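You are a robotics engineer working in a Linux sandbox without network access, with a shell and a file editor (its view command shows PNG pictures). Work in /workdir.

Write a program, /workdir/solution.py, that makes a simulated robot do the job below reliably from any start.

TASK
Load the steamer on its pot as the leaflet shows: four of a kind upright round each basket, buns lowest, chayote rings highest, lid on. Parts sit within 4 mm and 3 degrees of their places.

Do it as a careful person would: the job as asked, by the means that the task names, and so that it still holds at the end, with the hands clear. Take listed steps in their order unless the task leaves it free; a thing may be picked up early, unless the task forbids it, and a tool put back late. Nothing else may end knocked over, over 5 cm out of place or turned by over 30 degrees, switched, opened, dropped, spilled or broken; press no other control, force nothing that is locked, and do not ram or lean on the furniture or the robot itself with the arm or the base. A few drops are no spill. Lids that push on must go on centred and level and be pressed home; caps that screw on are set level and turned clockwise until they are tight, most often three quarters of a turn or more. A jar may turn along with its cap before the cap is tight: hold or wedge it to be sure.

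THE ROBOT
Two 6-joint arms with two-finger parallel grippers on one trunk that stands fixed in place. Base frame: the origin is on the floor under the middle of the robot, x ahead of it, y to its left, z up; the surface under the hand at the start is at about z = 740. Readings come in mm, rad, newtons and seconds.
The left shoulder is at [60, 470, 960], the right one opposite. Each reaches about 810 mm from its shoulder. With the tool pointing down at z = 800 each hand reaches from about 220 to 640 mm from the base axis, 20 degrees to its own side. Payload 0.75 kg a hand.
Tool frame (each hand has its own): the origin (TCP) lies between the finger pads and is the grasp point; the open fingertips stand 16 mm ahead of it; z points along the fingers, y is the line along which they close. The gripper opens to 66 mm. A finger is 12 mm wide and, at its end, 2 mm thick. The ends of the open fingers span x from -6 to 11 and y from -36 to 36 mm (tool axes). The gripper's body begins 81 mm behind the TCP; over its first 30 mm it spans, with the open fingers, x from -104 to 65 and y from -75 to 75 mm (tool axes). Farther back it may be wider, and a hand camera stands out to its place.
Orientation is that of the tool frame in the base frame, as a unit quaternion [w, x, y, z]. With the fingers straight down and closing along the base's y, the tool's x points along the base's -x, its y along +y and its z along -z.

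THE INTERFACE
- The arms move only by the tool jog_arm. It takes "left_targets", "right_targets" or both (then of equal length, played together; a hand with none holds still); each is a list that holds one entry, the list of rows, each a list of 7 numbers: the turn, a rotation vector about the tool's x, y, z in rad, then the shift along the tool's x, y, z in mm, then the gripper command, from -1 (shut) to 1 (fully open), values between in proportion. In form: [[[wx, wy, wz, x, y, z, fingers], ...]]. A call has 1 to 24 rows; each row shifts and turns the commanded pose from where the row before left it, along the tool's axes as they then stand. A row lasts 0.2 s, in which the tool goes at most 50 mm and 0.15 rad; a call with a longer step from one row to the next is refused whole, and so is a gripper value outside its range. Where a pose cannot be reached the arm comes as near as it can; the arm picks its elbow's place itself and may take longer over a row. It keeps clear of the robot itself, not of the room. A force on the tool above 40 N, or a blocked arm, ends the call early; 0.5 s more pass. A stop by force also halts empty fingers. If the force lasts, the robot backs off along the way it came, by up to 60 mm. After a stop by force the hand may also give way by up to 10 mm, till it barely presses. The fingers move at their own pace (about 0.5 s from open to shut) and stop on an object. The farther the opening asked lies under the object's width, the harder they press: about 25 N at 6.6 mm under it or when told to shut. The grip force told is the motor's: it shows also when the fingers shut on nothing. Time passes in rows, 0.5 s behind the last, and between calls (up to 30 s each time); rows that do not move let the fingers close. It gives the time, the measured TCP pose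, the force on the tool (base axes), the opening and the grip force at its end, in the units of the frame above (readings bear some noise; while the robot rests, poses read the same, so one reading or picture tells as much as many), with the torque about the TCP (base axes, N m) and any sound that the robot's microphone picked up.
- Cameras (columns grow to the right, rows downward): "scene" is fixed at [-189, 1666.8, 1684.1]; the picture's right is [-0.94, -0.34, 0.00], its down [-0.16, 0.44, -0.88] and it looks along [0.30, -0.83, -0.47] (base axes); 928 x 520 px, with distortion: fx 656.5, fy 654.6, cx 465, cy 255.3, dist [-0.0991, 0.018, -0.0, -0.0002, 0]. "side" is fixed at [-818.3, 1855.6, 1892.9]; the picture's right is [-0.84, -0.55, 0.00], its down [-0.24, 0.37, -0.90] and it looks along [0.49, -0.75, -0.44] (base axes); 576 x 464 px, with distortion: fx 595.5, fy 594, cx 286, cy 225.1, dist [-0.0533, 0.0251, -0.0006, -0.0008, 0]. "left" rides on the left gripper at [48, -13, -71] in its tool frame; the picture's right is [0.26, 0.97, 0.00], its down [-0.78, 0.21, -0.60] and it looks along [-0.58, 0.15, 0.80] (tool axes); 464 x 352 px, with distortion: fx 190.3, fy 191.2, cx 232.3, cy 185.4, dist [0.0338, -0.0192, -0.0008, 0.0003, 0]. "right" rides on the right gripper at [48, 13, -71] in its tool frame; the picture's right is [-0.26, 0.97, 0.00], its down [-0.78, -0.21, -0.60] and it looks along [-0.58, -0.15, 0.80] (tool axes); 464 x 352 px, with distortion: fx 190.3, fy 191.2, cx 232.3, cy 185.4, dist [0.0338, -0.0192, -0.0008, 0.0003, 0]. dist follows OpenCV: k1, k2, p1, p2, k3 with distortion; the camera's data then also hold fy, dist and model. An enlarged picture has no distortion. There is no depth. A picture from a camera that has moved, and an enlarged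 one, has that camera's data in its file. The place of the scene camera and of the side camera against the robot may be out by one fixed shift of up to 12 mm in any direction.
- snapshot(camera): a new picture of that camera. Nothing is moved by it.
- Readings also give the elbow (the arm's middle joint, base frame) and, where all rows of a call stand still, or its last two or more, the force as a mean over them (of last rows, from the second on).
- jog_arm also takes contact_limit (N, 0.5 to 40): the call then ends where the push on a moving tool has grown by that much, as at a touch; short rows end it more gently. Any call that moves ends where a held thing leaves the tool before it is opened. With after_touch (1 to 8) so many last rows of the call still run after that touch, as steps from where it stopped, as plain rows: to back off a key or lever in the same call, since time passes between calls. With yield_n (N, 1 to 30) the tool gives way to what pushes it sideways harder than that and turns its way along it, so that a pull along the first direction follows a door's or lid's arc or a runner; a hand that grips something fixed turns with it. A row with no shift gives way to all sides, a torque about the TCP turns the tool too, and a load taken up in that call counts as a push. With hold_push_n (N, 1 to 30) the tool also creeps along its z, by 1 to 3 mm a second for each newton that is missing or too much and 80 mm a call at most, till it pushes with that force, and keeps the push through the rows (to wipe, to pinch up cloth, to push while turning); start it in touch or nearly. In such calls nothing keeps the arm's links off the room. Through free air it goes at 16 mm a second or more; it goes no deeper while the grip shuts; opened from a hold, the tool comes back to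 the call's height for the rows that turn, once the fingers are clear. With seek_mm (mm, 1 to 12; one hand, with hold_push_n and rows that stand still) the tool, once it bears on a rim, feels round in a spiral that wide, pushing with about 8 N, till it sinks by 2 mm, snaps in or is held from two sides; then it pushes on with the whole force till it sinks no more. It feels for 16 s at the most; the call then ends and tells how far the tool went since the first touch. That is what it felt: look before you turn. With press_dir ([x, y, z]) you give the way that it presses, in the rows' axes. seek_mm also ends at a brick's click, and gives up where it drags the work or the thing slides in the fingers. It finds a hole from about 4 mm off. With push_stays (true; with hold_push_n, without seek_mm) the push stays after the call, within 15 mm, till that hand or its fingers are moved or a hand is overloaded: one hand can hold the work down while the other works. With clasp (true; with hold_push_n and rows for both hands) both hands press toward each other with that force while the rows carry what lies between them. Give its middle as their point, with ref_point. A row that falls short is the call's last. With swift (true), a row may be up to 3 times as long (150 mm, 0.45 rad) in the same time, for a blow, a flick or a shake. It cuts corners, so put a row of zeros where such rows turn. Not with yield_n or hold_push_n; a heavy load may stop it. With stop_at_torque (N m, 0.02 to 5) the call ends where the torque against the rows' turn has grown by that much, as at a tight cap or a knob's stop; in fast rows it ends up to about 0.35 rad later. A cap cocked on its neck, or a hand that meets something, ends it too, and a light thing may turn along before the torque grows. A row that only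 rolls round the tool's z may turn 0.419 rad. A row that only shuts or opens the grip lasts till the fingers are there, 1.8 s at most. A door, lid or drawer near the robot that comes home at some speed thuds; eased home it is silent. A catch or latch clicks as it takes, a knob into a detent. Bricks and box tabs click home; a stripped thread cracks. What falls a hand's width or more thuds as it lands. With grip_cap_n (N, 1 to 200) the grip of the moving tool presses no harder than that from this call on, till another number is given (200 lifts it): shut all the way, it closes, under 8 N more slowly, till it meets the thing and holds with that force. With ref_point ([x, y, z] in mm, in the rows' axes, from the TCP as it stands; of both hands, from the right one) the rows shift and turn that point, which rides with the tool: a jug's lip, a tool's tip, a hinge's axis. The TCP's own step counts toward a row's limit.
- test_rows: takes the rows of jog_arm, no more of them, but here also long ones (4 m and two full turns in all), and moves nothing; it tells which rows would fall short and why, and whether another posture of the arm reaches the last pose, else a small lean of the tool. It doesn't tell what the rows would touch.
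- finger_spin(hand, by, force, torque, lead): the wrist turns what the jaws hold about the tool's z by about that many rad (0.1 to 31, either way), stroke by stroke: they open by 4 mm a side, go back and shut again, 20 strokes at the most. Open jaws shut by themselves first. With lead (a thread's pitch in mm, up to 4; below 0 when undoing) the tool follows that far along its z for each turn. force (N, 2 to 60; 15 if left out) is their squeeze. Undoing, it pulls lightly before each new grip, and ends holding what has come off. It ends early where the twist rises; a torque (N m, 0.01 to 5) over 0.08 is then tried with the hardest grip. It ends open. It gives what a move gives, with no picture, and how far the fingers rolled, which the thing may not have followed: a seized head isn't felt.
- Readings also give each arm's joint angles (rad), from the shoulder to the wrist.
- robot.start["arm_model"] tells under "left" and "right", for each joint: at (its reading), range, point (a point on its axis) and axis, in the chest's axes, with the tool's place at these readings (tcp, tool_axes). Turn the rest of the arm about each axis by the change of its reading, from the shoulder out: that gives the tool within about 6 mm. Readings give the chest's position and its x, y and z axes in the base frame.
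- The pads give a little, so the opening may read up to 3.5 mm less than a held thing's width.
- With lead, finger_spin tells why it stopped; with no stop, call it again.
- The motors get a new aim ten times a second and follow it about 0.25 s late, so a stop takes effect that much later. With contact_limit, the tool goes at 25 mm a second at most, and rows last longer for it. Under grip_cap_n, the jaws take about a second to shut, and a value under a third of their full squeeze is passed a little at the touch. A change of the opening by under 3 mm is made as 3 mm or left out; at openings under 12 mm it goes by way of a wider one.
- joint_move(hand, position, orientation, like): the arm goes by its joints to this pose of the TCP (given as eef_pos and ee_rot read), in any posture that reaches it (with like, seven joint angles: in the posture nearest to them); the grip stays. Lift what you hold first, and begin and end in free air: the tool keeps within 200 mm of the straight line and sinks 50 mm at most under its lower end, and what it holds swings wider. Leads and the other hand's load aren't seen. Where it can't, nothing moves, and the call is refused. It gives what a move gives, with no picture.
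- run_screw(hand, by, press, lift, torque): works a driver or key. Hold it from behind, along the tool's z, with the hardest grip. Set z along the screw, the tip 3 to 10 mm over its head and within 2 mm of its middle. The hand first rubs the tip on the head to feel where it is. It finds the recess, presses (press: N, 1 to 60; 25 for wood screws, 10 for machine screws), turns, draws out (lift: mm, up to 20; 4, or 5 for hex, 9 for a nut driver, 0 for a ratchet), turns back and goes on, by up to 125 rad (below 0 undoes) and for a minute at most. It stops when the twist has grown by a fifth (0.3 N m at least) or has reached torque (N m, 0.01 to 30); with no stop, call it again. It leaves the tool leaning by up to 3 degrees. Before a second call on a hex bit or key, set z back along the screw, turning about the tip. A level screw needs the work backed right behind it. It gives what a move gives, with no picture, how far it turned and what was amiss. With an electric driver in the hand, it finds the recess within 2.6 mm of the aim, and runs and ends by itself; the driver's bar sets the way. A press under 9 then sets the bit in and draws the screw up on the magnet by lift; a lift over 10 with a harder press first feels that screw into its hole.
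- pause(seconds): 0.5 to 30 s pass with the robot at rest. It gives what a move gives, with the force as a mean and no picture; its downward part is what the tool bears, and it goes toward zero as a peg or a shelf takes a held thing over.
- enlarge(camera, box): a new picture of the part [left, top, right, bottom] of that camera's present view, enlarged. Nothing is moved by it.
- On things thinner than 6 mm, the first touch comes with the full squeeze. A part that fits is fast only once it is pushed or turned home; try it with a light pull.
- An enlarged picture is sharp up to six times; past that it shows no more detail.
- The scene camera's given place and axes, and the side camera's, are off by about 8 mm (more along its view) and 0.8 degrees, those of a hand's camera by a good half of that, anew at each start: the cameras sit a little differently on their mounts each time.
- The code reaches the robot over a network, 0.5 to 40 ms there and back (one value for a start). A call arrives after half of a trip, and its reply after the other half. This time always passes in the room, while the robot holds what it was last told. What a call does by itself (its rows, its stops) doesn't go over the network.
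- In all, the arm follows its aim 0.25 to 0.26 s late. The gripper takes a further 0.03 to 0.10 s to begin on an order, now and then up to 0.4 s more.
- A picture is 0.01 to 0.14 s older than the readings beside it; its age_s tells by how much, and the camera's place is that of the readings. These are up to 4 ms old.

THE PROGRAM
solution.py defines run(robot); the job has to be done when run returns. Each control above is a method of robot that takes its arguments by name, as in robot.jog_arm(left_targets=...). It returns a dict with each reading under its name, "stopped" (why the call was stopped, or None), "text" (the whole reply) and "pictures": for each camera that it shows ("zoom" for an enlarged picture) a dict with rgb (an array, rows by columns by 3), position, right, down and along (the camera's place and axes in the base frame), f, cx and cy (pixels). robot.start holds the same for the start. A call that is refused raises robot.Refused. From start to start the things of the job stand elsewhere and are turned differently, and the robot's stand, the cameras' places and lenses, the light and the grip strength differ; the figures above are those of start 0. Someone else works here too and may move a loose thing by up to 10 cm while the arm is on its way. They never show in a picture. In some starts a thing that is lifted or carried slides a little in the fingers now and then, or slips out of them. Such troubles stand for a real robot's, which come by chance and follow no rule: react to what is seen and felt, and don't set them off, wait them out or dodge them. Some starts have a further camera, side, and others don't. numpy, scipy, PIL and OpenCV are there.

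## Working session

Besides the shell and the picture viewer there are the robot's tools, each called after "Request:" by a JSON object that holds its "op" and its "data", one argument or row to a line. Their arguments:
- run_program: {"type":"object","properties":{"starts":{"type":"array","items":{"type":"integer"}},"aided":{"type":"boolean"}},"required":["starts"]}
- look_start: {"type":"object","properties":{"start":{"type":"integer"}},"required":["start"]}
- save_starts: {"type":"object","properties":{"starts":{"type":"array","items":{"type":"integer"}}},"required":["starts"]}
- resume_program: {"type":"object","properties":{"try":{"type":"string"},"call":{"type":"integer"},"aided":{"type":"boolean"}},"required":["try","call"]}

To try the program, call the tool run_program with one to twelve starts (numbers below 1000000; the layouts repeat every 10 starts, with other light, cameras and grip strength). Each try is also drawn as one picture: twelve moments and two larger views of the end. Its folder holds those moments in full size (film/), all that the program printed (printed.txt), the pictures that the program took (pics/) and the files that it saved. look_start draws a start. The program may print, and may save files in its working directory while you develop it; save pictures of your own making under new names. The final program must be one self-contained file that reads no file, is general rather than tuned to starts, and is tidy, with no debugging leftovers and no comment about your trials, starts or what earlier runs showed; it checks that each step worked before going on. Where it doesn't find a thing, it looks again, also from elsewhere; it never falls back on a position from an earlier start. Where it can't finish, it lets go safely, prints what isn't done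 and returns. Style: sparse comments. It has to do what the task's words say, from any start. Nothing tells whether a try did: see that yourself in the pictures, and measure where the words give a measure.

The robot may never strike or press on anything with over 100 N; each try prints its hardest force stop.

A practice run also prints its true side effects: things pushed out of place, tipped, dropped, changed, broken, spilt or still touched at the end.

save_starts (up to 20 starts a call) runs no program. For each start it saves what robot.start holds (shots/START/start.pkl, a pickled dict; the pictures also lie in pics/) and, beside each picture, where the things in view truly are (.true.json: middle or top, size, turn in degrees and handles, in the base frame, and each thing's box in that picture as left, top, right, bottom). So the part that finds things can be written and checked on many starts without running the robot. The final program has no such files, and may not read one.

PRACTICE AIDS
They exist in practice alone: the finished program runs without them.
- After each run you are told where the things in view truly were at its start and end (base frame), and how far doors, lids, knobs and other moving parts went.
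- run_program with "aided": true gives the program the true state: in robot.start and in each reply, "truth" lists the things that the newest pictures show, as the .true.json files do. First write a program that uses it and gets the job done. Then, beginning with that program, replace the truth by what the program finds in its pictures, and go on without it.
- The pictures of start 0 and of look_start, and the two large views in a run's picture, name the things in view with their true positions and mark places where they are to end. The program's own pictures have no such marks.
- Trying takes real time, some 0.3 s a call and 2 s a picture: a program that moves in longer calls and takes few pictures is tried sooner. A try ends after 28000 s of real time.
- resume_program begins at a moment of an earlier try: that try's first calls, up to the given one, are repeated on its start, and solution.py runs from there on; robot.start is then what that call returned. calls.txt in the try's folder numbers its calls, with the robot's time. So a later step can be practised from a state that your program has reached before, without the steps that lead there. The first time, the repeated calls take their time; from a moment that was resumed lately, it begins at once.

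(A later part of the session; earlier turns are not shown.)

View /workdir/runs/002_start1/pics/000_scene.png

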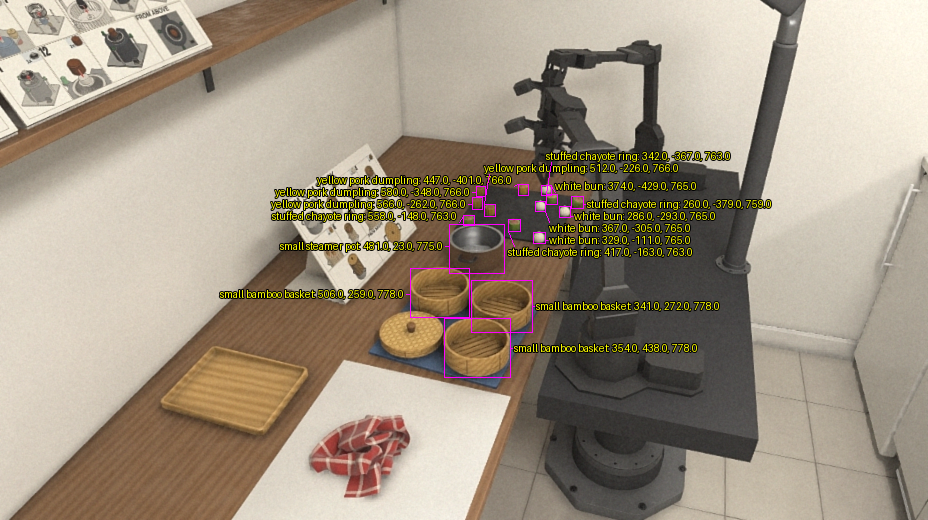

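View /workdir/runs/002_start1/pics/000_left.png

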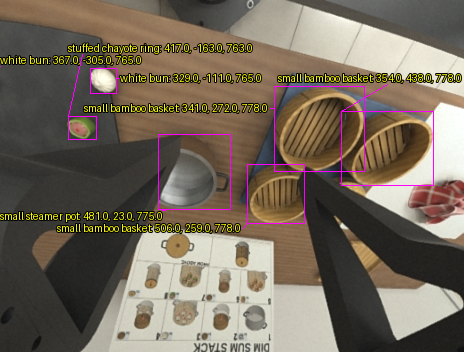

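```bash
cd /workdir; cat > tab.py <<'E'
import json,glob,pickle
for s in range(20):
    th={}
    for f in glob.glob(f'shots/{s}/pics/*.true.json'):
        for t in json.load(open(f))['things']:
            th[(t['name'],tuple(t['centre']))]=t
    d=pickle.load(open(f'shots/{s}/start.pkl','rb'))
    print('start',s,list(d['pictures']),d['left_eef_pos'],d['right_eef_pos'],d['chest position'],d['chest axes'][0], d['pictures']['scene']['position'],d['pictures']['left']['f'])
    if s<11:
      for k in sorted(th):
        t=th[k]; print('   ',t['name'],t['centre'],t['size'],t['yaw'],t['tilt'],t['foot_top_z'], {k:v for k,v in t.items() if k not in('name','centre','size','yaw','tilt','foot_top_z','box')})
E
python3 tab.py
```

```text
start 0 ['scene', 'right', 'left', 'side'] [280.1, 72.5, 1054.8] [298.7, -189.5, 1091.0] [0.0, 0.1, 960.0] [1.0, 0.0, 0.0] [-189.  1666.8 1684.1] 190.3
    small bamboo basket [334.0, 336.0, 778.0] [150.0, 150.0, 56.0] -91.0 0 [750.0, 806.0] {}
    small bamboo basket [336.0, 502.0, 778.0] [150.0, 150.0, 56.0] -41.0 0 [750.0, 806.0] {}
    small bamboo basket [500.0, 333.0, 778.0] [150.0, 150.0, 56.0] -66.0 0 [750.0, 806.0] {}
    small steamer pot [466.0, 77.0, 775.0] [213.0, 154.0, 70.0] -11.0 0 [740.0, 810.0] {}
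    stuffed chayote ring [278.0, -407.0, 758.0] [34.0, 34.0, 27.0] 35.0 20 [737.0, 779.0] {}
    stuffed chayote ring [284.0, -98.0, 763.0] [34.0, 34.0, 27.0] -69.0 0 [750.0, 777.0] {}
    stuffed chayote ring [343.0, -181.0, 763.0] [34.0, 34.0, 27.0] -39.0 0 [750.0, 777.0] {}
    stuffed chayote ring [464.0, -73.0, 763.0] [34.0, 34.0, 27.0] 30.0 0 [750.0, 777.0] {}
    white bun [281.0, -222.0, 765.0] [35.0, 33.0, 30.0] 173.0 0 [750.0, 780.0] {}
    white bun [439.0, -378.0, 765.0] [35.0, 33.0, 30.0] 111.0 0 [750.0, 780.0] {}
    white bun [497.0, -170.0, 765.0] [35.0, 33.0, 30.0] -8.0 0 [750.0, 780.0] {}
    white bun [612.0, -219.0, 755.0] [35.0, 33.0, 30.0] 43.0 0 [740.0, 770.0] {}
    yellow pork dumpling [351.0, -378.0, 766.0] [31.0, 31.0, 32.0] 96.0 0 [750.0, 782.0] {}
    yellow pork dumpling [488.0, -292.0, 766.0] [31.0, 31.0, 32.0] 87.0 0 [750.0, 782.0] {}
    yellow pork dumpling [536.0, -364.0, 766.0] [31.0, 31.0, 32.0] -62.0 0 [750.0, 782.0] {}
    yellow pork dumpling [570.0, -282.0, 766.0] [31.0, 31.0, 32.0] 102.0 0 [750.0, 782.0] {}
start 1 ['scene', 'right', 'left', 'side'] [278.1, 80.0, 1059.4] [313.3, -163.8, 1082.7] [-0.1, 0.1, 960.0] [1.0, 0.0004, 0.0] [  22.1 1528.  1768.7] 190.3
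    small bamboo basket [341.0, 272.0, 778.0] [150.0, 150.0, 56.0] -95.0 0 [750.0, 806.0] {}
    small bamboo basket [354.0, 438.0, 778.0] [150.0, 150.0, 56.0] -45.0 0 [750.0, 806.0] {}
    small bamboo basket [506.0, 259.0, 778.0] [150.0, 150.0, 56.0] -70.0 0 [750.0, 806.0] {}
    small steamer pot [481.0, 23.0, 775.0] [213.0, 154.0, 70.0] -91.0 0 [740.0, 810.0] {}
    stuffed chayote ring [260.0, -379.0, 759.0] [34.0, 34.0, 27.0] 135.0 23 [737.0, 780.0] {}
    stuffed chayote ring [342.0, -367.0, 763.0] [34.0, 34.0, 27.0] 104.0 0 [750.0, 777.0] {}
    stuffed chayote ring [417.0, -163.0, 763.0] [34.0, 34.0, 27.0] -110.0 0 [750.0, 777.0] {}
    stuffed chayote ring [558.0, -148.0, 763.0] [34.0, 34.0, 27.0] 55.0 0 [750.0, 777.0] {}
    white bun [286.0, -293.0, 765.0] [35.0, 33.0, 30.0] 163.0 0 [750.0, 780.0] {}
    white bun [329.0, -111.0, 765.0] [35.0, 33.0, 30.0] -103.0 0 [750.0, 780.0] {}
    white bun [367.0, -305.0, 765.0] [35.0, 33.0, 30.0] -165.0 0 [750.0, 780.0] {}
    white bun [374.0, -429.0, 765.0] [35.0, 33.0, 30.0] 20.0 0 [750.0, 780.0] {}
    yellow pork dumpling [447.0, -401.0, 766.0] [31.0, 31.0, 32.0] 78.0 0 [750.0, 782.0] {}
    yellow pork dumpling [512.0, -226.0, 766.0] [31.0, 31.0, 32.0] -78.0 0 [750.0, 782.0] {}
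    yellow pork dumpling [566.0, -262.0, 766.0] [31.0, 31.0, 32.0] -92.0 0 [750.0, 782.0] {}
    yellow pork dumpling [580.0, -348.0, 766.0] [31.0, 31.0, 32.0] 34.0 0 [750.0, 782.0] {}
start 2 ['scene', 'right', 'left', 'side'] [340.6, 91.8, 1014.3] [351.7, -225.3, 1065.4] [-0.1, 0.3, 960.1] [1.0, 0.0, 0.0] [ 215.6 1436.9 1841.3] 190.3
    small bamboo basket [347.0, 514.0, 778.0] [150.0, 150.0, 56.0] 86.0 0 [750.0, 806.0] {}
    small bamboo basket [380.0, 347.0, 778.0] [150.0, 150.0, 56.0] -93.0 0 [750.0, 806.0] {}
    small bamboo basket [546.0, 339.0, 778.0] [150.0, 150.0, 56.0] -68.0 0 [750.0, 806.0] {}
    small steamer pot [508.0, 93.0, 775.0] [213.0, 154.0, 70.0] -107.0 0 [740.0, 810.0] {}
    stuffed chayote ring [324.0, -189.0, 763.0] [34.0, 34.0, 27.0] 45.0 0 [750.0, 777.0] {}
    stuffed chayote ring [483.0, -91.0, 763.0] [34.0, 34.0, 27.0] 79.0 0 [750.0, 777.0] {}
    stuffed chayote ring [551.0, -336.0, 763.0] [34.0, 34.0, 27.0] 97.0 0 [750.0, 777.0] {}
    stuffed chayote ring [652.0, -288.0, 758.0] [34.0, 34.0, 27.0] -57.0 21 [737.0, 780.0] {}
    white bun [331.0, -317.0, 765.0] [35.0, 33.0, 30.0] 137.0 0 [750.0, 780.0] {}
    white bun [365.0, -392.0, 759.0] [35.0, 33.0, 30.0] -112.0 26 [736.0, 782.0] {}
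    white bun [430.0, -93.0, 765.0] [35.0, 33.0, 30.0] -92.0 0 [750.0, 780.0] {}
    white bun [627.0, -210.0, 765.0] [35.0, 33.0, 30.0] 148.0 0 [750.0, 780.0] {}
    yellow pork dumpling [335.0, -255.0, 766.0] [31.0, 31.0, 32.0] 37.0 0 [750.0, 782.0] {}
    yellow pork dumpling [431.0, -218.0, 766.0] [31.0, 31.0, 32.0] 102.0 0 [750.0, 782.0] {}
    yellow pork dumpling [457.0, -365.0, 766.0] [31.0, 31.0, 32.0] 83.0 0 [750.0, 782.0] {}
    yellow pork dumpling [541.0, -198.0, 766.0] [31.0, 31.0, 32.0] 34.0 0 [750.0, 782.0] {}
start 3 ['scene', 'right', 'left', 'side'] [342.7, 83.5, 965.2] [311.8, -166.7, 1084.7] [0.0, -0.3, 960.2] [1.0, 0.0, 0.0] [ 594.8 1017.  2037. ] 190.3
    small bamboo basket [438.0, 597.0, 778.0] [150.0, 150.0, 56.0] 177.0 0 [750.0, 806.0] {}
    small bamboo basket [441.0, 363.0, 778.0] [150.0, 150.0, 56.0] -93.0 0 [750.0, 806.0] {}
    small bamboo basket [607.0, 355.0, 778.0] [150.0, 150.0, 56.0] -68.0 0 [750.0, 806.0] {}
    small steamer pot [554.0, 121.0, 775.0] [213.0, 154.0, 70.0] -88.0 0 [740.0, 810.0] {}
    stuffed chayote ring [511.0, -282.0, 763.0] [34.0, 34.0, 27.0] -133.0 0 [750.0, 777.0] {}
    stuffed chayote ring [528.0, -182.0, 763.0] [34.0, 34.0, 27.0] -102.0 0 [750.0, 777.0] {}
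    stuffed chayote ring [644.0, -301.0, 763.0] [34.0, 34.0, 27.0] 155.0 0 [750.0, 777.0] {}
    stuffed chayote ring [686.0, -199.0, 763.0] [34.0, 34.0, 27.0] 76.0 0 [750.0, 777.0] {}
    white bun [381.0, -310.0, 765.0] [35.0, 33.0, 30.0] -86.0 0 [750.0, 780.0] {}
    white bun [430.0, -171.0, 765.0] [35.0, 33.0, 30.0] 2.0 0 [750.0, 780.0] {}
    white bun [437.0, -60.0, 765.0] [35.0, 33.0, 30.0] 100.0 0 [750.0, 780.0] {}
    white bun [494.0, -362.0, 755.0] [35.0, 33.0, 30.0] 121.0 0 [740.0, 770.0] {}
    yellow pork dumpling [334.0, -154.0, 755.0] [31.0, 31.0, 32.0] -93.0 89 [736.0, 774.0] {}
    yellow pork dumpling [397.0, -1.0, 756.0] [31.0, 31.0, 32.0] -97.0 0 [740.0, 772.0] {}
    yellow pork dumpling [574.0, -257.0, 766.0] [31.0, 31.0, 32.0] 137.0 0 [750.0, 782.0] {}
    yellow pork dumpling [675.0, -93.0, 766.0] [31.0, 31.0, 32.0] 75.0 0 [750.0, 782.0] {}
start 4 ['scene', 'right', 'left', 'side'] [371.1, 192.3, 1000.1] [328.0, -129.7, 1028.9] [0.0, 0.0, 960.0] [1.0, 0.0, 0.0] [-969.1 1415.9 1792.7] 190.3
    small bamboo basket [351.0, 384.0, 778.0] [150.0, 150.0, 56.0] -92.0 0 [750.0, 806.0] {}
    small bamboo basket [356.0, 550.0, 778.0] [150.0, 150.0, 56.0] -42.0 0 [750.0, 806.0] {}
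    small bamboo basket [517.0, 379.0, 778.0] [150.0, 150.0, 56.0] -67.0 0 [750.0, 806.0] {}
    small steamer pot [481.0, 135.0, 775.0] [213.0, 154.0, 70.0] 76.0 0 [740.0, 810.0] {}
    stuffed chayote ring [355.0, -291.0, 763.0] [34.0, 34.0, 27.0] -93.0 0 [750.0, 777.0] {}
    stuffed chayote ring [420.0, -105.0, 763.0] [34.0, 34.0, 27.0] 104.0 0 [750.0, 777.0] {}
    stuffed chayote ring [425.0, -176.0, 763.0] [34.0, 34.0, 27.0] 172.0 0 [750.0, 777.0] {}
    stuffed chayote ring [610.0, -216.0, 753.0] [34.0, 34.0, 27.0] 74.0 0 [740.0, 767.0] {}
    white bun [281.0, -46.0, 765.0] [35.0, 33.0, 30.0] -158.0 0 [750.0, 780.0] {}
    white bun [292.0, -116.0, 765.0] [35.0, 33.0, 30.0] 166.0 0 [750.0, 780.0] {}
    white bun [323.0, -175.0, 765.0] [35.0, 33.0, 30.0] 37.0 0 [750.0, 780.0] {}
    white bun [630.0, -95.0, 753.0] [35.0, 33.0, 30.0] 115.0 131 [725.0, 781.0] {}
    yellow pork dumpling [284.0, -252.0, 766.0] [31.0, 31.0, 32.0] 152.0 0 [750.0, 782.0] {}
    yellow pork dumpling [447.0, -21.0, 766.0] [31.0, 31.0, 32.0] 92.0 0 [750.0, 782.0] {}
    yellow pork dumpling [497.0, -375.0, 755.0] [31.0, 31.0, 32.0] -174.0 89 [735.0, 776.0] {}
    yellow pork dumpling [523.0, -165.0, 766.0] [31.0, 31.0, 32.0] 77.0 0 [750.0, 782.0] {}
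start 5 ['scene', 'right', 'left', 'side'] [340.8, 89.6, 992.1] [343.3, -237.8, 1033.7] [0.1, -0.1, 959.9] [1.0, 0.0004, 0.0] [ 816.6  -48.2 2008.2] 190.3
    small bamboo basket [398.0, 280.0, 778.0] [150.0, 150.0, 56.0] -91.0 0 [750.0, 806.0] {}
    small bamboo basket [402.0, 446.0, 778.0] [150.0, 150.0, 56.0] -41.0 0 [750.0, 806.0] {}
    small bamboo basket [564.0, 276.0, 778.0] [150.0, 150.0, 56.0] -66.0 0 [750.0, 806.0] {}
    small steamer pot [493.0, 39.0, 775.0] [213.0, 154.0, 70.0] -173.0 0 [740.0, 810.0] {}
    stuffed chayote ring [345.0, -163.0, 763.0] [34.0, 34.0, 27.0] 108.0 0 [750.0, 777.0] {}
    stuffed chayote ring [585.0, -307.0, 763.0] [34.0, 34.0, 27.0] -19.0 0 [750.0, 777.0] {}
    stuffed chayote ring [617.0, -424.0, 763.0] [34.0, 34.0, 27.0] 95.0 0 [750.0, 777.0] {}
    stuffed chayote ring [675.0, -264.0, 757.0] [34.0, 34.0, 27.0] 91.0 90 [736.0, 778.0] {}
    white bun [326.0, -461.0, 755.0] [35.0, 33.0, 30.0] -33.0 0 [740.0, 770.0] {}
    white bun [457.0, -429.0, 765.0] [35.0, 33.0, 30.0] -151.0 0 [750.0, 780.0] {}
    white bun [507.0, -159.0, 765.0] [35.0, 33.0, 30.0] -1.0 0 [750.0, 780.0] {}
    white bun [623.0, -200.0, 765.0] [35.0, 33.0, 30.0] 142.0 0 [750.0, 780.0] {}
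    yellow pork dumpling [324.0, -280.0, 766.0] [31.0, 31.0, 32.0] -169.0 0 [750.0, 782.0] {}
    yellow pork dumpling [332.0, -76.0, 755.0] [31.0, 31.0, 32.0] -9.0 89 [736.0, 774.0] {}
    yellow pork dumpling [345.0, -343.0, 766.0] [31.0, 31.0, 32.0] -171.0 0 [750.0, 782.0] {}
    yellow pork dumpling [466.0, -371.0, 766.0] [31.0, 31.0, 32.0] 128.0 0 [750.0, 782.0] {}
start 6 ['scene', 'right', 'left', 'side'] [285.6, 47.7, 1057.4] [370.8, -328.9, 1065.4] [-0.0, -0.0, 960.0] [1.0, 0.0, 0.0] [-214.2 1542.1 1698.3] 190.3
    small bamboo basket [352.0, 378.0, 778.0] [150.0, 150.0, 56.0] 88.0 0 [750.0, 806.0] {}
    small bamboo basket [387.0, 203.0, 778.0] [150.0, 150.0, 56.0] -88.0 0 [750.0, 806.0] {}
    small bamboo basket [553.0, 208.0, 778.0] [150.0, 150.0, 56.0] -63.0 0 [750.0, 806.0] {}
    small steamer pot [542.0, -19.0, 775.0] [213.0, 154.0, 70.0] -90.0 0 [740.0, 810.0] {}
    stuffed chayote ring [337.0, -469.0, 763.0] [34.0, 34.0, 27.0] 26.0 0 [750.0, 777.0] {}
    stuffed chayote ring [520.0, -181.0, 763.0] [34.0, 34.0, 27.0] 75.0 0 [750.0, 777.0] {}
    stuffed chayote ring [627.0, -356.0, 763.0] [34.0, 34.0, 27.0] 58.0 0 [750.0, 777.0] {}
    stuffed chayote ring [629.0, -214.0, 763.0] [34.0, 34.0, 27.0] -159.0 0 [750.0, 777.0] {}
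    white bun [370.0, -254.0, 765.0] [35.0, 33.0, 30.0] 1.0 0 [750.0, 780.0] {}
    white bun [488.0, -381.0, 765.0] [35.0, 33.0, 30.0] -137.0 0 [750.0, 780.0] {}
    white bun [543.0, -474.0, 765.0] [35.0, 33.0, 30.0] 61.0 0 [750.0, 780.0] {}
    white bun [650.0, -438.0, 765.0] [35.0, 33.0, 30.0] 86.0 0 [750.0, 780.0] {}
    yellow pork dumpling [332.0, -142.0, 755.0] [31.0, 31.0, 32.0] 6.0 89 [733.0, 777.0] {}
    yellow pork dumpling [434.0, -219.0, 766.0] [31.0, 31.0, 32.0] 30.0 0 [750.0, 782.0] {}
    yellow pork dumpling [551.0, -390.0, 766.0] [31.0, 31.0, 32.0] -19.0 0 [750.0, 782.0] {}
    yellow pork dumpling [615.0, -529.0, 755.0] [31.0, 31.0, 32.0] -5.0 89 [736.0, 774.0] {}
start 7 ['scene', 'right', 'left', 'side'] [321.8, 146.3, 1008.0] [320.8, -146.5, 1031.7] [0.0, -0.0, 960.0] [1.0, 0.0004, 0.0] [ 364.4 1662.2 1577.7] 190.3
    small bamboo basket [351.0, 358.0, 778.0] [150.0, 150.0, 56.0] -94.0 0 [750.0, 806.0] {}
    small bamboo basket [363.0, 523.0, 778.0] [150.0, 150.0, 56.0] -44.0 0 [750.0, 806.0] {}
    small bamboo basket [516.0, 346.0, 778.0] [150.0, 150.0, 56.0] -69.0 0 [750.0, 806.0] {}
    small steamer pot [389.0, 103.0, 775.0] [213.0, 154.0, 70.0] -6.0 0 [740.0, 810.0] {}
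    stuffed chayote ring [234.0, -344.0, 757.0] [34.0, 34.0, 27.0] -94.0 92 [732.0, 782.0] {}
    stuffed chayote ring [299.0, -108.0, 763.0] [34.0, 34.0, 27.0] 33.0 0 [750.0, 777.0] {}
    stuffed chayote ring [462.0, -216.0, 763.0] [34.0, 34.0, 27.0] -20.0 0 [750.0, 777.0] {}
    stuffed chayote ring [571.0, -328.0, 763.0] [34.0, 34.0, 27.0] -31.0 0 [750.0, 777.0] {}
    white bun [254.0, -181.0, 755.0] [35.0, 33.0, 30.0] -139.0 0 [740.0, 770.0] {}
    white bun [313.0, -24.0, 765.0] [35.0, 33.0, 30.0] -179.0 0 [750.0, 780.0] {}
    white bun [375.0, -388.0, 753.0] [35.0, 33.0, 30.0] -63.0 131 [727.0, 779.0] {}
    white bun [586.0, -45.0, 765.0] [35.0, 33.0, 30.0] -167.0 0 [750.0, 780.0] {}
    yellow pork dumpling [367.0, -173.0, 766.0] [31.0, 31.0, 32.0] 28.0 0 [750.0, 782.0] {}
    yellow pork dumpling [420.0, -81.0, 766.0] [31.0, 31.0, 32.0] 126.0 0 [750.0, 782.0] {}
    yellow pork dumpling [432.0, -326.0, 766.0] [31.0, 31.0, 32.0] -92.0 0 [750.0, 782.0] {}
    yellow pork dumpling [633.0, -152.0, 755.0] [31.0, 31.0, 32.0] 85.0 89 [736.0, 774.0] {}
start 8 ['scene', 'right', 'left', 'side'] [351.4, 2.9, 964.3] [393.7, -357.8, 1070.4] [0.1, 0.1, 960.0] [1.0, 0.0, 0.0] [-456.1 1260.8 1988. ] 190.3
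    small bamboo basket [397.0, 238.0, 778.0] [150.0, 150.0, 56.0] -96.0 0 [750.0, 806.0] {}
    small bamboo basket [415.0, 403.0, 778.0] [150.0, 150.0, 56.0] -46.0 0 [750.0, 806.0] {}
    small bamboo basket [562.0, 219.0, 778.0] [150.0, 150.0, 56.0] -71.0 0 [750.0, 806.0] {}
    small steamer pot [474.0, 22.0, 775.0] [213.0, 154.0, 70.0] -3.0 0 [740.0, 810.0] {}
    stuffed chayote ring [308.0, -419.0, 759.0] [34.0, 34.0, 27.0] -160.0 22 [738.0, 779.0] {}
    stuffed chayote ring [323.0, -503.0, 759.0] [34.0, 34.0, 27.0] -162.0 25 [737.0, 781.0] {}
    stuffed chayote ring [518.0, -232.0, 763.0] [34.0, 34.0, 27.0] -179.0 0 [750.0, 777.0] {}
    stuffed chayote ring [614.0, -178.0, 763.0] [34.0, 34.0, 27.0] -172.0 0 [750.0, 777.0] {}
    white bun [339.0, -359.0, 765.0] [35.0, 33.0, 30.0] -155.0 0 [750.0, 780.0] {}
    white bun [405.0, -328.0, 765.0] [35.0, 33.0, 30.0] 174.0 0 [750.0, 780.0] {}
    white bun [482.0, -395.0, 765.0] [35.0, 33.0, 30.0] -47.0 0 [750.0, 780.0] {}
    white bun [494.0, -510.0, 755.0] [35.0, 33.0, 30.0] 111.0 0 [740.0, 770.0] {}
    yellow pork dumpling [305.0, -226.0, 756.0] [31.0, 31.0, 32.0] -75.0 0 [740.0, 772.0] {}
    yellow pork dumpling [546.0, -529.0, 755.0] [31.0, 31.0, 32.0] 176.0 89 [736.0, 774.0] {}
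    yellow pork dumpling [562.0, -346.0, 766.0] [31.0, 31.0, 32.0] -10.0 0 [750.0, 782.0] {}
    yellow pork dumpling [627.0, -246.0, 766.0] [31.0, 31.0, 32.0] -131.0 0 [750.0, 782.0] {}
start 9 ['scene', 'right', 'left', 'side'] [351.6, -12.5, 964.9] [327.8, -352.2, 1041.0] [0.1, -0.0, 960.0] [1.0, 0.0, 0.0] [ -34.  1674.9 1500. ] 190.3
    small bamboo basket [356.0, 455.0, 775.0] [150.0, 150.0, 56.0] 3.0 6 [737.0, 814.0] {}
    small bamboo basket [381.0, 214.0, 778.0] [150.0, 150.0, 56.0] -93.0 0 [750.0, 806.0] {}
    small bamboo basket [547.0, 206.0, 778.0] [150.0, 150.0, 56.0] -68.0 0 [750.0, 806.0] {}
    small steamer pot [481.0, -34.0, 775.0] [213.0, 154.0, 70.0] 9.0 0 [740.0, 810.0] {}
    stuffed chayote ring [419.0, -342.0, 763.0] [34.0, 34.0, 27.0] -103.0 0 [750.0, 777.0] {}
    stuffed chayote ring [553.0, -261.0, 763.0] [34.0, 34.0, 27.0] -93.0 0 [750.0, 777.0] {}
    stuffed chayote ring [589.0, -495.0, 763.0] [34.0, 34.0, 27.0] -177.0 0 [750.0, 777.0] {}
    stuffed chayote ring [652.0, -312.0, 759.0] [34.0, 34.0, 27.0] 108.0 24 [737.0, 781.0] {}
    white bun [292.0, -443.0, 759.0] [35.0, 33.0, 30.0] 94.0 48 [737.0, 782.0] {}
    white bun [402.0, -483.0, 765.0] [35.0, 33.0, 30.0] 174.0 0 [750.0, 780.0] {}
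    white bun [402.0, -239.0, 765.0] [35.0, 33.0, 30.0] 96.0 0 [750.0, 780.0] {}
    white bun [505.0, -493.0, 765.0] [35.0, 33.0, 30.0] 9.0 0 [750.0, 780.0] {}
    yellow pork dumpling [341.0, -503.0, 756.0] [31.0, 31.0, 32.0] 160.0 0 [740.0, 772.0] {}
    yellow pork dumpling [489.0, -411.0, 766.0] [31.0, 31.0, 32.0] -168.0 0 [750.0, 782.0] {}
    yellow pork dumpling [638.0, -251.0, 766.0] [31.0, 31.0, 32.0] -70.0 0 [750.0, 782.0] {}
    yellow pork dumpling [668.0, -442.0, 755.0] [31.0, 31.0, 32.0] -88.0 89 [736.0, 774.0] {}
start 10 ['scene', 'right', 'left', 'side'] [339.9, 96.8, 1027.1] [328.4, -259.5, 1089.9] [0.1, 0.0, 960.1] [1.0, 0.0, 0.0] [-908.3 1193.2 1973.4] 190.3
    small bamboo basket [334.0, 336.0, 778.0] [150.0, 150.0, 56.0] -91.0 0 [750.0, 806.0] {}
    small bamboo basket [336.0, 502.0, 778.0] [150.0, 150.0, 56.0] -41.0 0 [750.0, 806.0] {}
    small bamboo basket [500.0, 333.0, 778.0] [150.0, 150.0, 56.0] -66.0 0 [750.0, 806.0] {}
    small steamer pot [466.0, 77.0, 775.0] [213.0, 154.0, 70.0] -11.0 0 [740.0, 810.0] {}
    stuffed chayote ring [278.0, -407.0, 758.0] [34.0, 34.0, 27.0] 35.0 20 [737.0, 779.0] {}
    stuffed chayote ring [284.0, -98.0, 763.0] [34.0, 34.0, 27.0] -69.0 0 [750.0, 777.0] {}
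    stuffed chayote ring [343.0, -181.0, 763.0] [34.0, 34.0, 27.0] -39.0 0 [750.0, 777.0] {}
    stuffed chayote ring [464.0, -73.0, 763.0] [34.0, 34.0, 27.0] 30.0 0 [750.0, 777.0] {}
    white bun [281.0, -222.0, 765.0] [35.0, 33.0, 30.0] 173.0 0 [750.0, 780.0] {}
    white bun [439.0, -378.0, 765.0] [35.0, 33.0, 30.0] 111.0 0 [750.0, 780.0] {}
    white bun [497.0, -170.0, 765.0] [35.0, 33.0, 30.0] -8.0 0 [750.0, 780.0] {}
    white bun [612.0, -219.0, 755.0] [35.0, 33.0, 30.0] 43.0 0 [740.0, 770.0] {}
    yellow pork dumpling [351.0, -378.0, 766.0] [31.0, 31.0, 32.0] 96.0 0 [750.0, 782.0] {}
    yellow pork dumpling [488.0, -292.0, 766.0] [31.0, 31.0, 32.0] 87.0 0 [750.0, 782.0] {}
    yellow pork dumpling [536.0, -364.0, 766.0] [31.0, 31.0, 32.0] -62.0 0 [750.0, 782.0] {}
    yellow pork dumpling [570.0, -282.0, 766.0] [31.0, 31.0, 32.0] 102.0 0 [750.0, 782.0] {}
start 11 ['scene', 'right', 'left', 'side'] [329.2, 129.8, 1043.7] [350.7, -226.2, 988.0] [0.0, 0.1, 960.1] [1.0, 0.0, 0.0] [ 795.1 -365.5 1850.1] 190.3
start 12 ['scene', 'right', 'left', 'side'] [343.5, 78.7, 997.8] [363.7, -205.0, 1028.3] [-0.1, -0.1, 960.0] [1.0, 0.0, 0.0] [ 274.5 1340.2 1905. ] 190.3
start 13 ['scene', 'right', 'left', 'side'] [272.7, 98.7, 1083.9] [452.1, -337.1, 1029.1] [-0.1, -0.0, 960.0] [1.0, 0.0, 0.0] [ 694.1 1012.5 1978.8] 190.3
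start 14 ['scene', 'right', 'left', 'side'] [313.0, 166.1, 1037.7] [309.5, -171.3, 1060.3] [0.1, 0.1, 960.1] [1.0, 0.0, 0.0] [-824.5 1461.5 1826.3] 190.3
start 15 ['scene', 'right', 'left', 'side'] [280.6, 68.0, 1045.9] [373.1, -254.0, 1010.4] [-0.1, -0.2, 960.1] [1.0, 0.0, 0.0] [ 944.8  760.4 2287.5] 190.3
start 16 ['scene', 'right', 'left', 'side'] [284.0, 55.3, 1043.4] [414.6, -276.0, 1036.6] [0.0, -0.0, 960.0] [1.0, 0.0, 0.0] [ 444.9 1322.5 1740.5] 190.3
start 17 ['scene', 'right', 'left', 'side'] [275.7, 87.6, 1078.6] [362.9, -205.7, 990.1] [0.1, -0.1, 960.0] [1.0, 0.0, 0.0] [ 311.5 1211.5 2041.2] 190.3
start 18 ['scene', 'right', 'left', 'side'] [350.8, 24.8, 964.8] [366.3, -399.9, 1018.8] [0.1, 0.1, 960.1] [1.0, 0.0, 0.0] [ 861.4 -308.5 1922.2] 190.3
start 19 ['scene', 'right', 'left', 'side'] [287.8, 18.3, 1034.8] [416.9, -432.1, 1041.7] [-0.0, 0.0, 960.0] [1.0, 0.0, 0.0] [  72.9 1421.2 1817.6] 190.3
```

```bash
cd /workdir; mkdir -p v; python3 -c "
import pickle,numpy as np
from PIL import Image
ims=[pickle.load(open(f'shots/{s}/start.pkl','rb'))['pictures']['scene']['rgb'] for s in range(10)]
ims=[np.array(Image.fromarray(i).resize((618,346))) for i in ims]
ims+= [ims[0]*0]*2
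Image.fromarray(np.vstack([np.hstack(ims[i:i+3]) for i in range(0,12,3)])).save('v/scenes.png')
"
```

```text
(no output)
```

View /workdir/v/scenes.png

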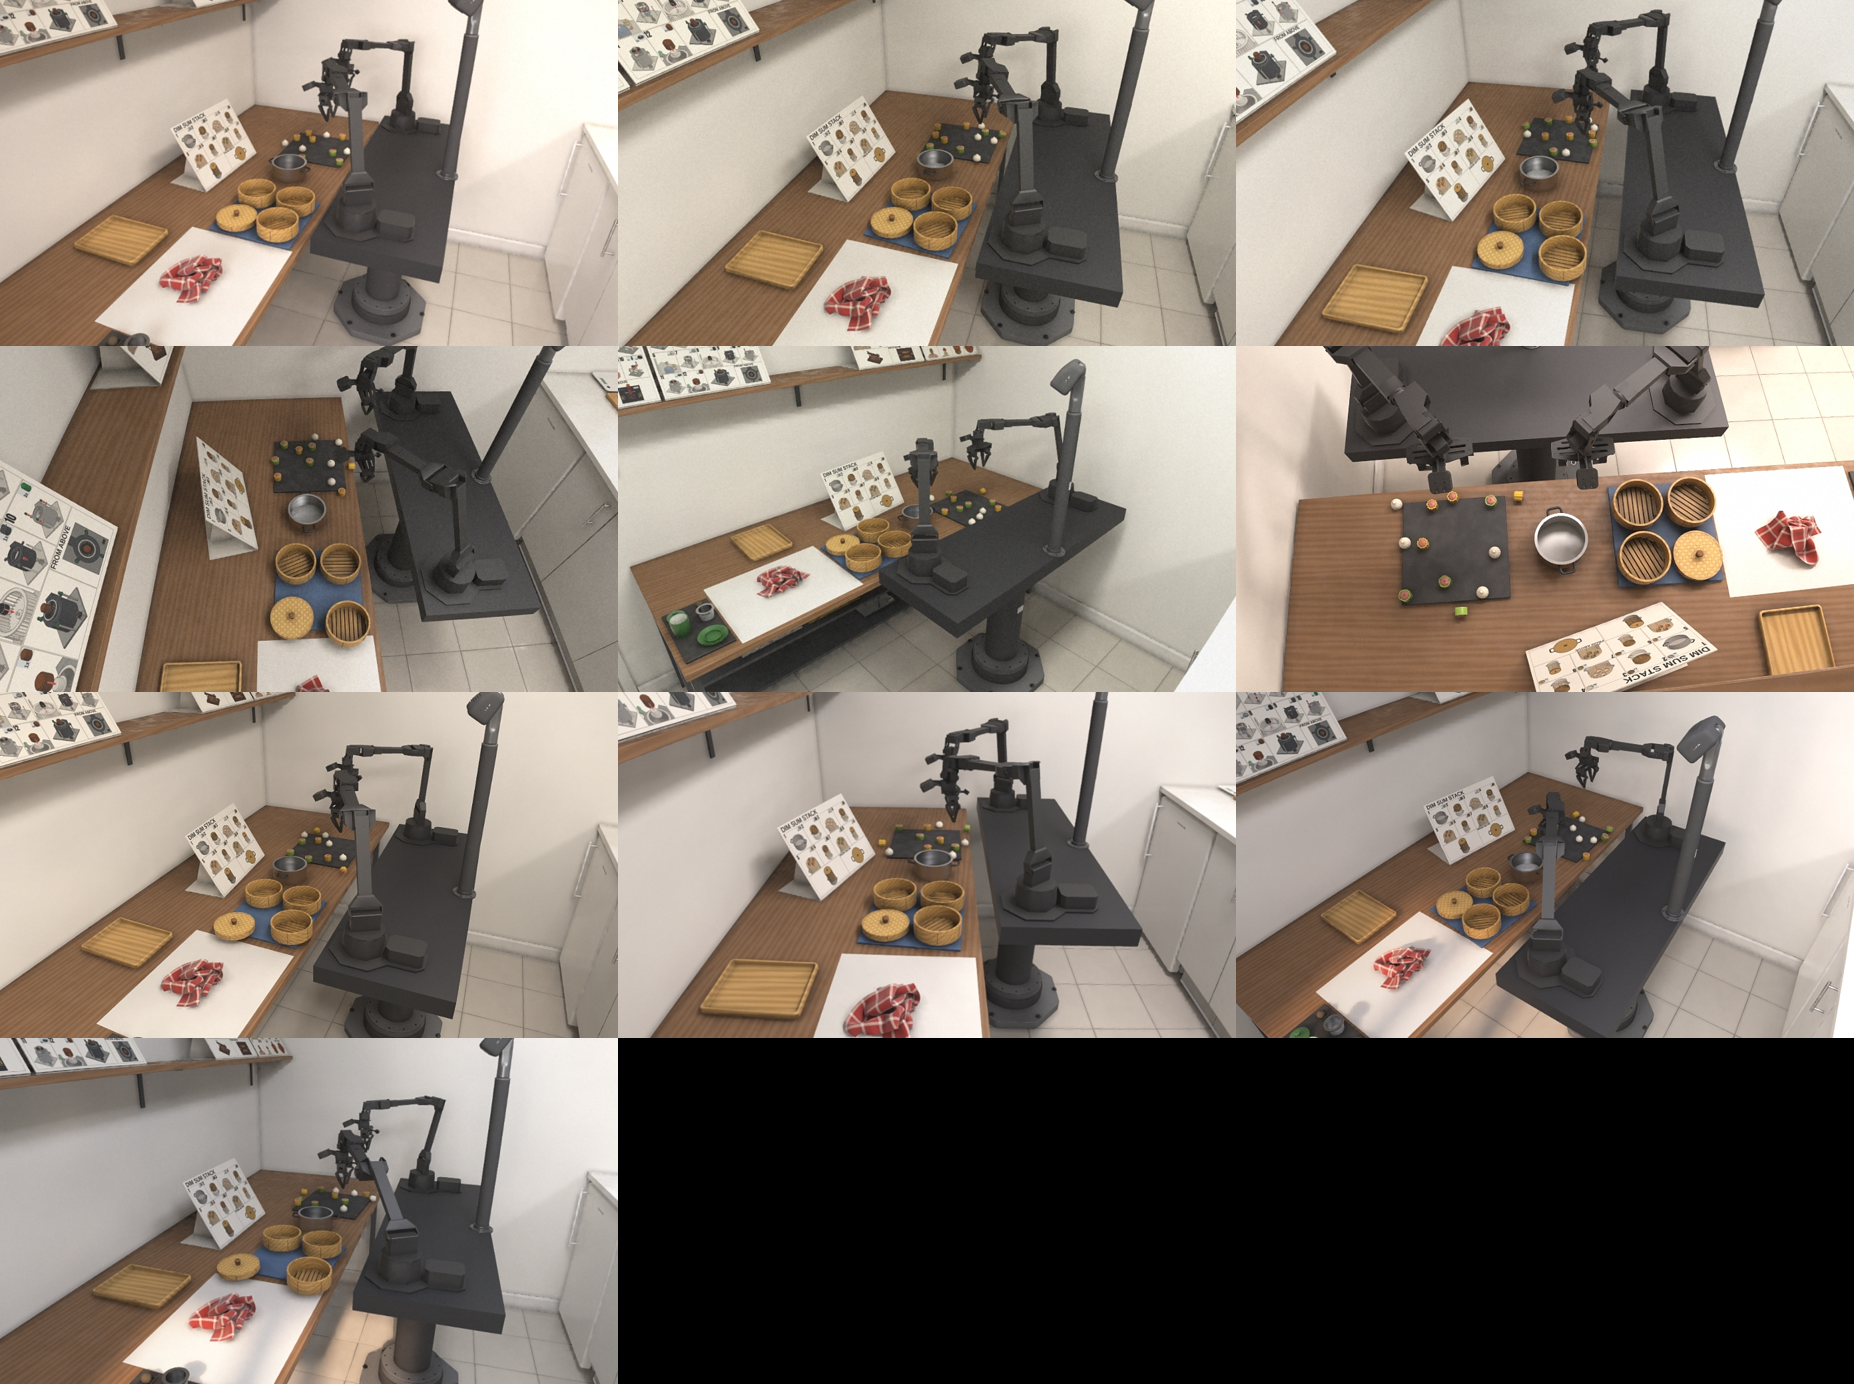

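```bash
cd /workdir; cat > solution.py <<'E'
import numpy as np
from PIL import Image
def run(robot):
    def z(cam, box, name):
        r = robot.enlarge(camera=cam, box=box)
        p = r['pictures']['zoom']
        print(name, {k:(v if k!='rgb' else v.shape) for k,v in p.items()}, r['text'])
        Image.fromarray(p['rgb']).save(name+'.png')
    z('left',[100,225,290,352],'leaf_l')
    z('scene',[250,140,400,290],'leaf_s')
    z('scene',[310,220,490,380],'bask')
    z('left',[150,125,245,225],'pot')
    z('left',[290,90,400,190],'basket')
    z('right',[100,40,310,220],'food')
    r=robot.snapshot(camera='left'); print(r['text'])
E
```

```text
(no output)
```

Request:
{"op": "run_program", "data": {
  "starts": [0],
  "aided": true
}}

```text
start 0: the program ran to its end; ended at 1 s after 7 calls; force stops 0; side effects: none; picture: runs/003_start0/film.png
truly, at the start (base frame, mm): small steamer pot middle [466.0, 77.0, 775.0], turned -11.0 degrees; small bamboo basket middle [334.0, 336.0, 778.0], turned -91.0 degrees; white bun middle [497.0, -170.0, 765.0], turned -8.0 degrees; white bun middle [281.0, -222.0, 765.0], turned 173.0 degrees; white bun middle [612.0, -219.0, 755.0], turned 43.0 degrees; white bun middle [439.0, -378.0, 765.0], turned 111.0 degrees; small bamboo basket middle [500.0, 333.0, 778.0], turned -66.0 degrees; yellow pork dumpling middle [570.0, -282.0, 766.0], turned 102.0 degrees; yellow pork dumpling middle [488.0, -292.0, 766.0], turned 87.0 degrees; yellow pork dumpling middle [351.0, -378.0, 766.0], turned 96.0 degrees; yellow pork dumpling middle [536.0, -364.0, 766.0], turned -62.0 degrees; small bamboo basket middle [336.0, 502.0, 778.0], turned -41.0 degrees; stuffed chayote ring middle [464.0, -73.0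, 763.0], turned 30.0 degrees; stuffed chayote ring middle [284.0, -98.0, 763.0], turned -69.0 degrees; stuffed chayote ring middle [343.0, -181.0, 763.0], turned -39.0 degrees; stuffed chayote ring middle [278.0, -407.0, 758.0], turned 35.0 degrees
truly, at the end (base frame, mm): small steamer pot middle [466.0, 77.0, 775.0], turned -11.0 degrees; small bamboo basket middle [334.0, 336.0, 778.0], turned -91.0 degrees; white bun middle [497.0, -170.0, 765.0], turned -8.0 degrees; white bun middle [281.0, -222.0, 765.0], turned 173.0 degrees; white bun middle [612.0, -219.0, 755.0], turned 43.0 degrees; white bun middle [439.0, -378.0, 765.0], turned 111.0 degrees; small bamboo basket middle [500.0, 333.0, 778.0], turned -66.0 degrees; yellow pork dumpling middle [570.0, -282.0, 766.0], turned 102.0 degrees; yellow pork dumpling middle [488.0, -292.0, 766.0], turned 87.0 degrees; yellow pork dumpling middle [351.0, -378.0, 766.0], turned 96.0 degrees; yellow pork dumpling middle [536.0, -364.0, 766.0], turned -62.0 degrees; small bamboo basket middle [336.0, 502.0, 778.0], turned -41.0 degrees; stuffed chayote ring middle [464.0, -73.0, 763.0], turned 30.0 degrees; stuffed chayote ring middle [284.0, -98.0, 763.0], turned -69.0 degrees; stuffed chayote ring middle [343.0, -181.0, 763.0], turned -39.0 degrees; stuffed chayote ring middle [278.0, -407.0, 758.0], turned 35.0 degrees
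leaf_l {'position': array([ 232.9,   58. , 1126.6]), 'right': array([-0.2523,  0.9674,  0.0216]), 'down': array([0.7836, 0.1912, 0.5911]), 'along': array([ 0.5677,  0.1661, -0.8063]), 'f': 468.8, 'cx': 322.4, 'cy': -73.2, 'age_s': 0.044, 'rgb': (354, 464, 3)} 2.46 times; it has an f, cx and cy of its own
leaf_s {'position': array([-189. , 1666.8, 1684.1]), 'right': array([-0.9405, -0.3397,  0.    ]), 'down': array([-0.1593,  0.4411, -0.8832]), 'along': array([ 0.3   , -0.8307, -0.4689]), 'f': 2231.9, 'cx': 945.0, 'cy': 398.5, 'age_s': 0.043, 'rgb': (518, 928, 3)} 3.40 times; it has an f, cx and cy of its own
bask {'position': array([-189. , 1666.8, 1684.1]), 'right': array([-0.9405, -0.3397,  0.    ]), 'down': array([-0.1593,  0.4411, -0.8832]), 'along': array([ 0.3   , -0.8307, -0.4689]), 'f': 2103.7, 'cx': 674.2, 'cy': 113.9, 'age_s': 0.053, 'rgb': (518, 928, 3)} 3.20 times; it has an f, cx and cy of its own
pot {'position': array([ 232.7,   57.8, 1126.7]), 'right': array([-0.252 ,  0.9676,  0.0208]), 'down': array([0.7847, 0.1917, 0.5895]), 'along': array([ 0.5664,  0.1649, -0.8075]), 'f': 679.6, 'cx': 355.4, 'cy': 213.9, 'age_s': 0.031, 'rgb': (354, 464, 3)} 3.57 times; it has an f, cx and cy of its own
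basket {'position': array([ 232.7,   57.8, 1126.7]), 'right': array([-0.252 ,  0.9676,  0.0208]), 'down': array([0.7847, 0.1917, 0.5895]), 'along': array([ 0.5664,  0.1649, -0.8075]), 'f': 684.4, 'cx': -167.7, 'cy': 337.8, 'age_s': 0.042, 'rgb': (354, 464, 3)} 3.60 times; it has an f, cx and cy of its own
food {'position': array([ 251.1, -175. , 1160.9]), 'right': array([ 0.2537,  0.9671, -0.019 ]), 'down': array([ 0.7826, -0.1937,  0.5916]), 'along': array([ 0.5685, -0.1649, -0.806 ]), 'f': 381.1, 'cx': 285.6, 'cy': 285.5, 'age_s': 0.05, 'rgb': (354, 464, 3)} 2.00 times; it has an f, cx and cy of its own
taken
```

```bash
cd /workdir; ls -R runs/003_start0; cat runs/003_start0/calls.txt; python3 -c "
from PIL import Image
import numpy as np
d='runs/003_start0/'
a=[Image.open(d+n+'.png') for n in ['leaf_l','pot','basket','food']]
a[0]=a[0].rotate(180)
W=Image.new('RGB',(1856,708+518))
for i,x in enumerate(a): W.paste(x.resize((696,531)) if 0 else x,((i%4)*464,0))
W.paste(Image.open(d+'leaf_s.png'),(0,354));W.paste(Image.open(d+'bask.png'),(928,354))
W.crop((0,0,1856,872)).save('v/a.png')"
```

```text
runs/003_start0:
bask.png
basket.png
calls.txt
film
film.png
food.png
leaf_l.png
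leaf_s.png
pics
pot.png
printed.txt
solution.py

runs/003_start0/film:
00_0s.png
01_0s.png
02_0s.png
03_0s.png
04_0s.png
05_0s.png
06_1s.png
07_1s.png
08_1s.png
09_1s.png
10_1s.png
11_1s.png

runs/003_start0/pics:
000_left.json
000_left.png
000_right.json
000_right.png
000_scene.json
000_scene.png
000_side.json
000_side.png
001_zoom.json
001_zoom.png
002_zoom.json
002_zoom.png
003_zoom.json
003_zoom.png
004_zoom.json
004_zoom.png
005_zoom.json
005_zoom.png
006_zoom.json
006_zoom.png
007_left.json
007_left.png
1 0.1 s enlarge
2 0.2 s enlarge
3 0.5 s enlarge
4 0.8 s enlarge
5 0.9 s enlarge
6 1.0 s enlarge
7 1.1 s snapshot
```

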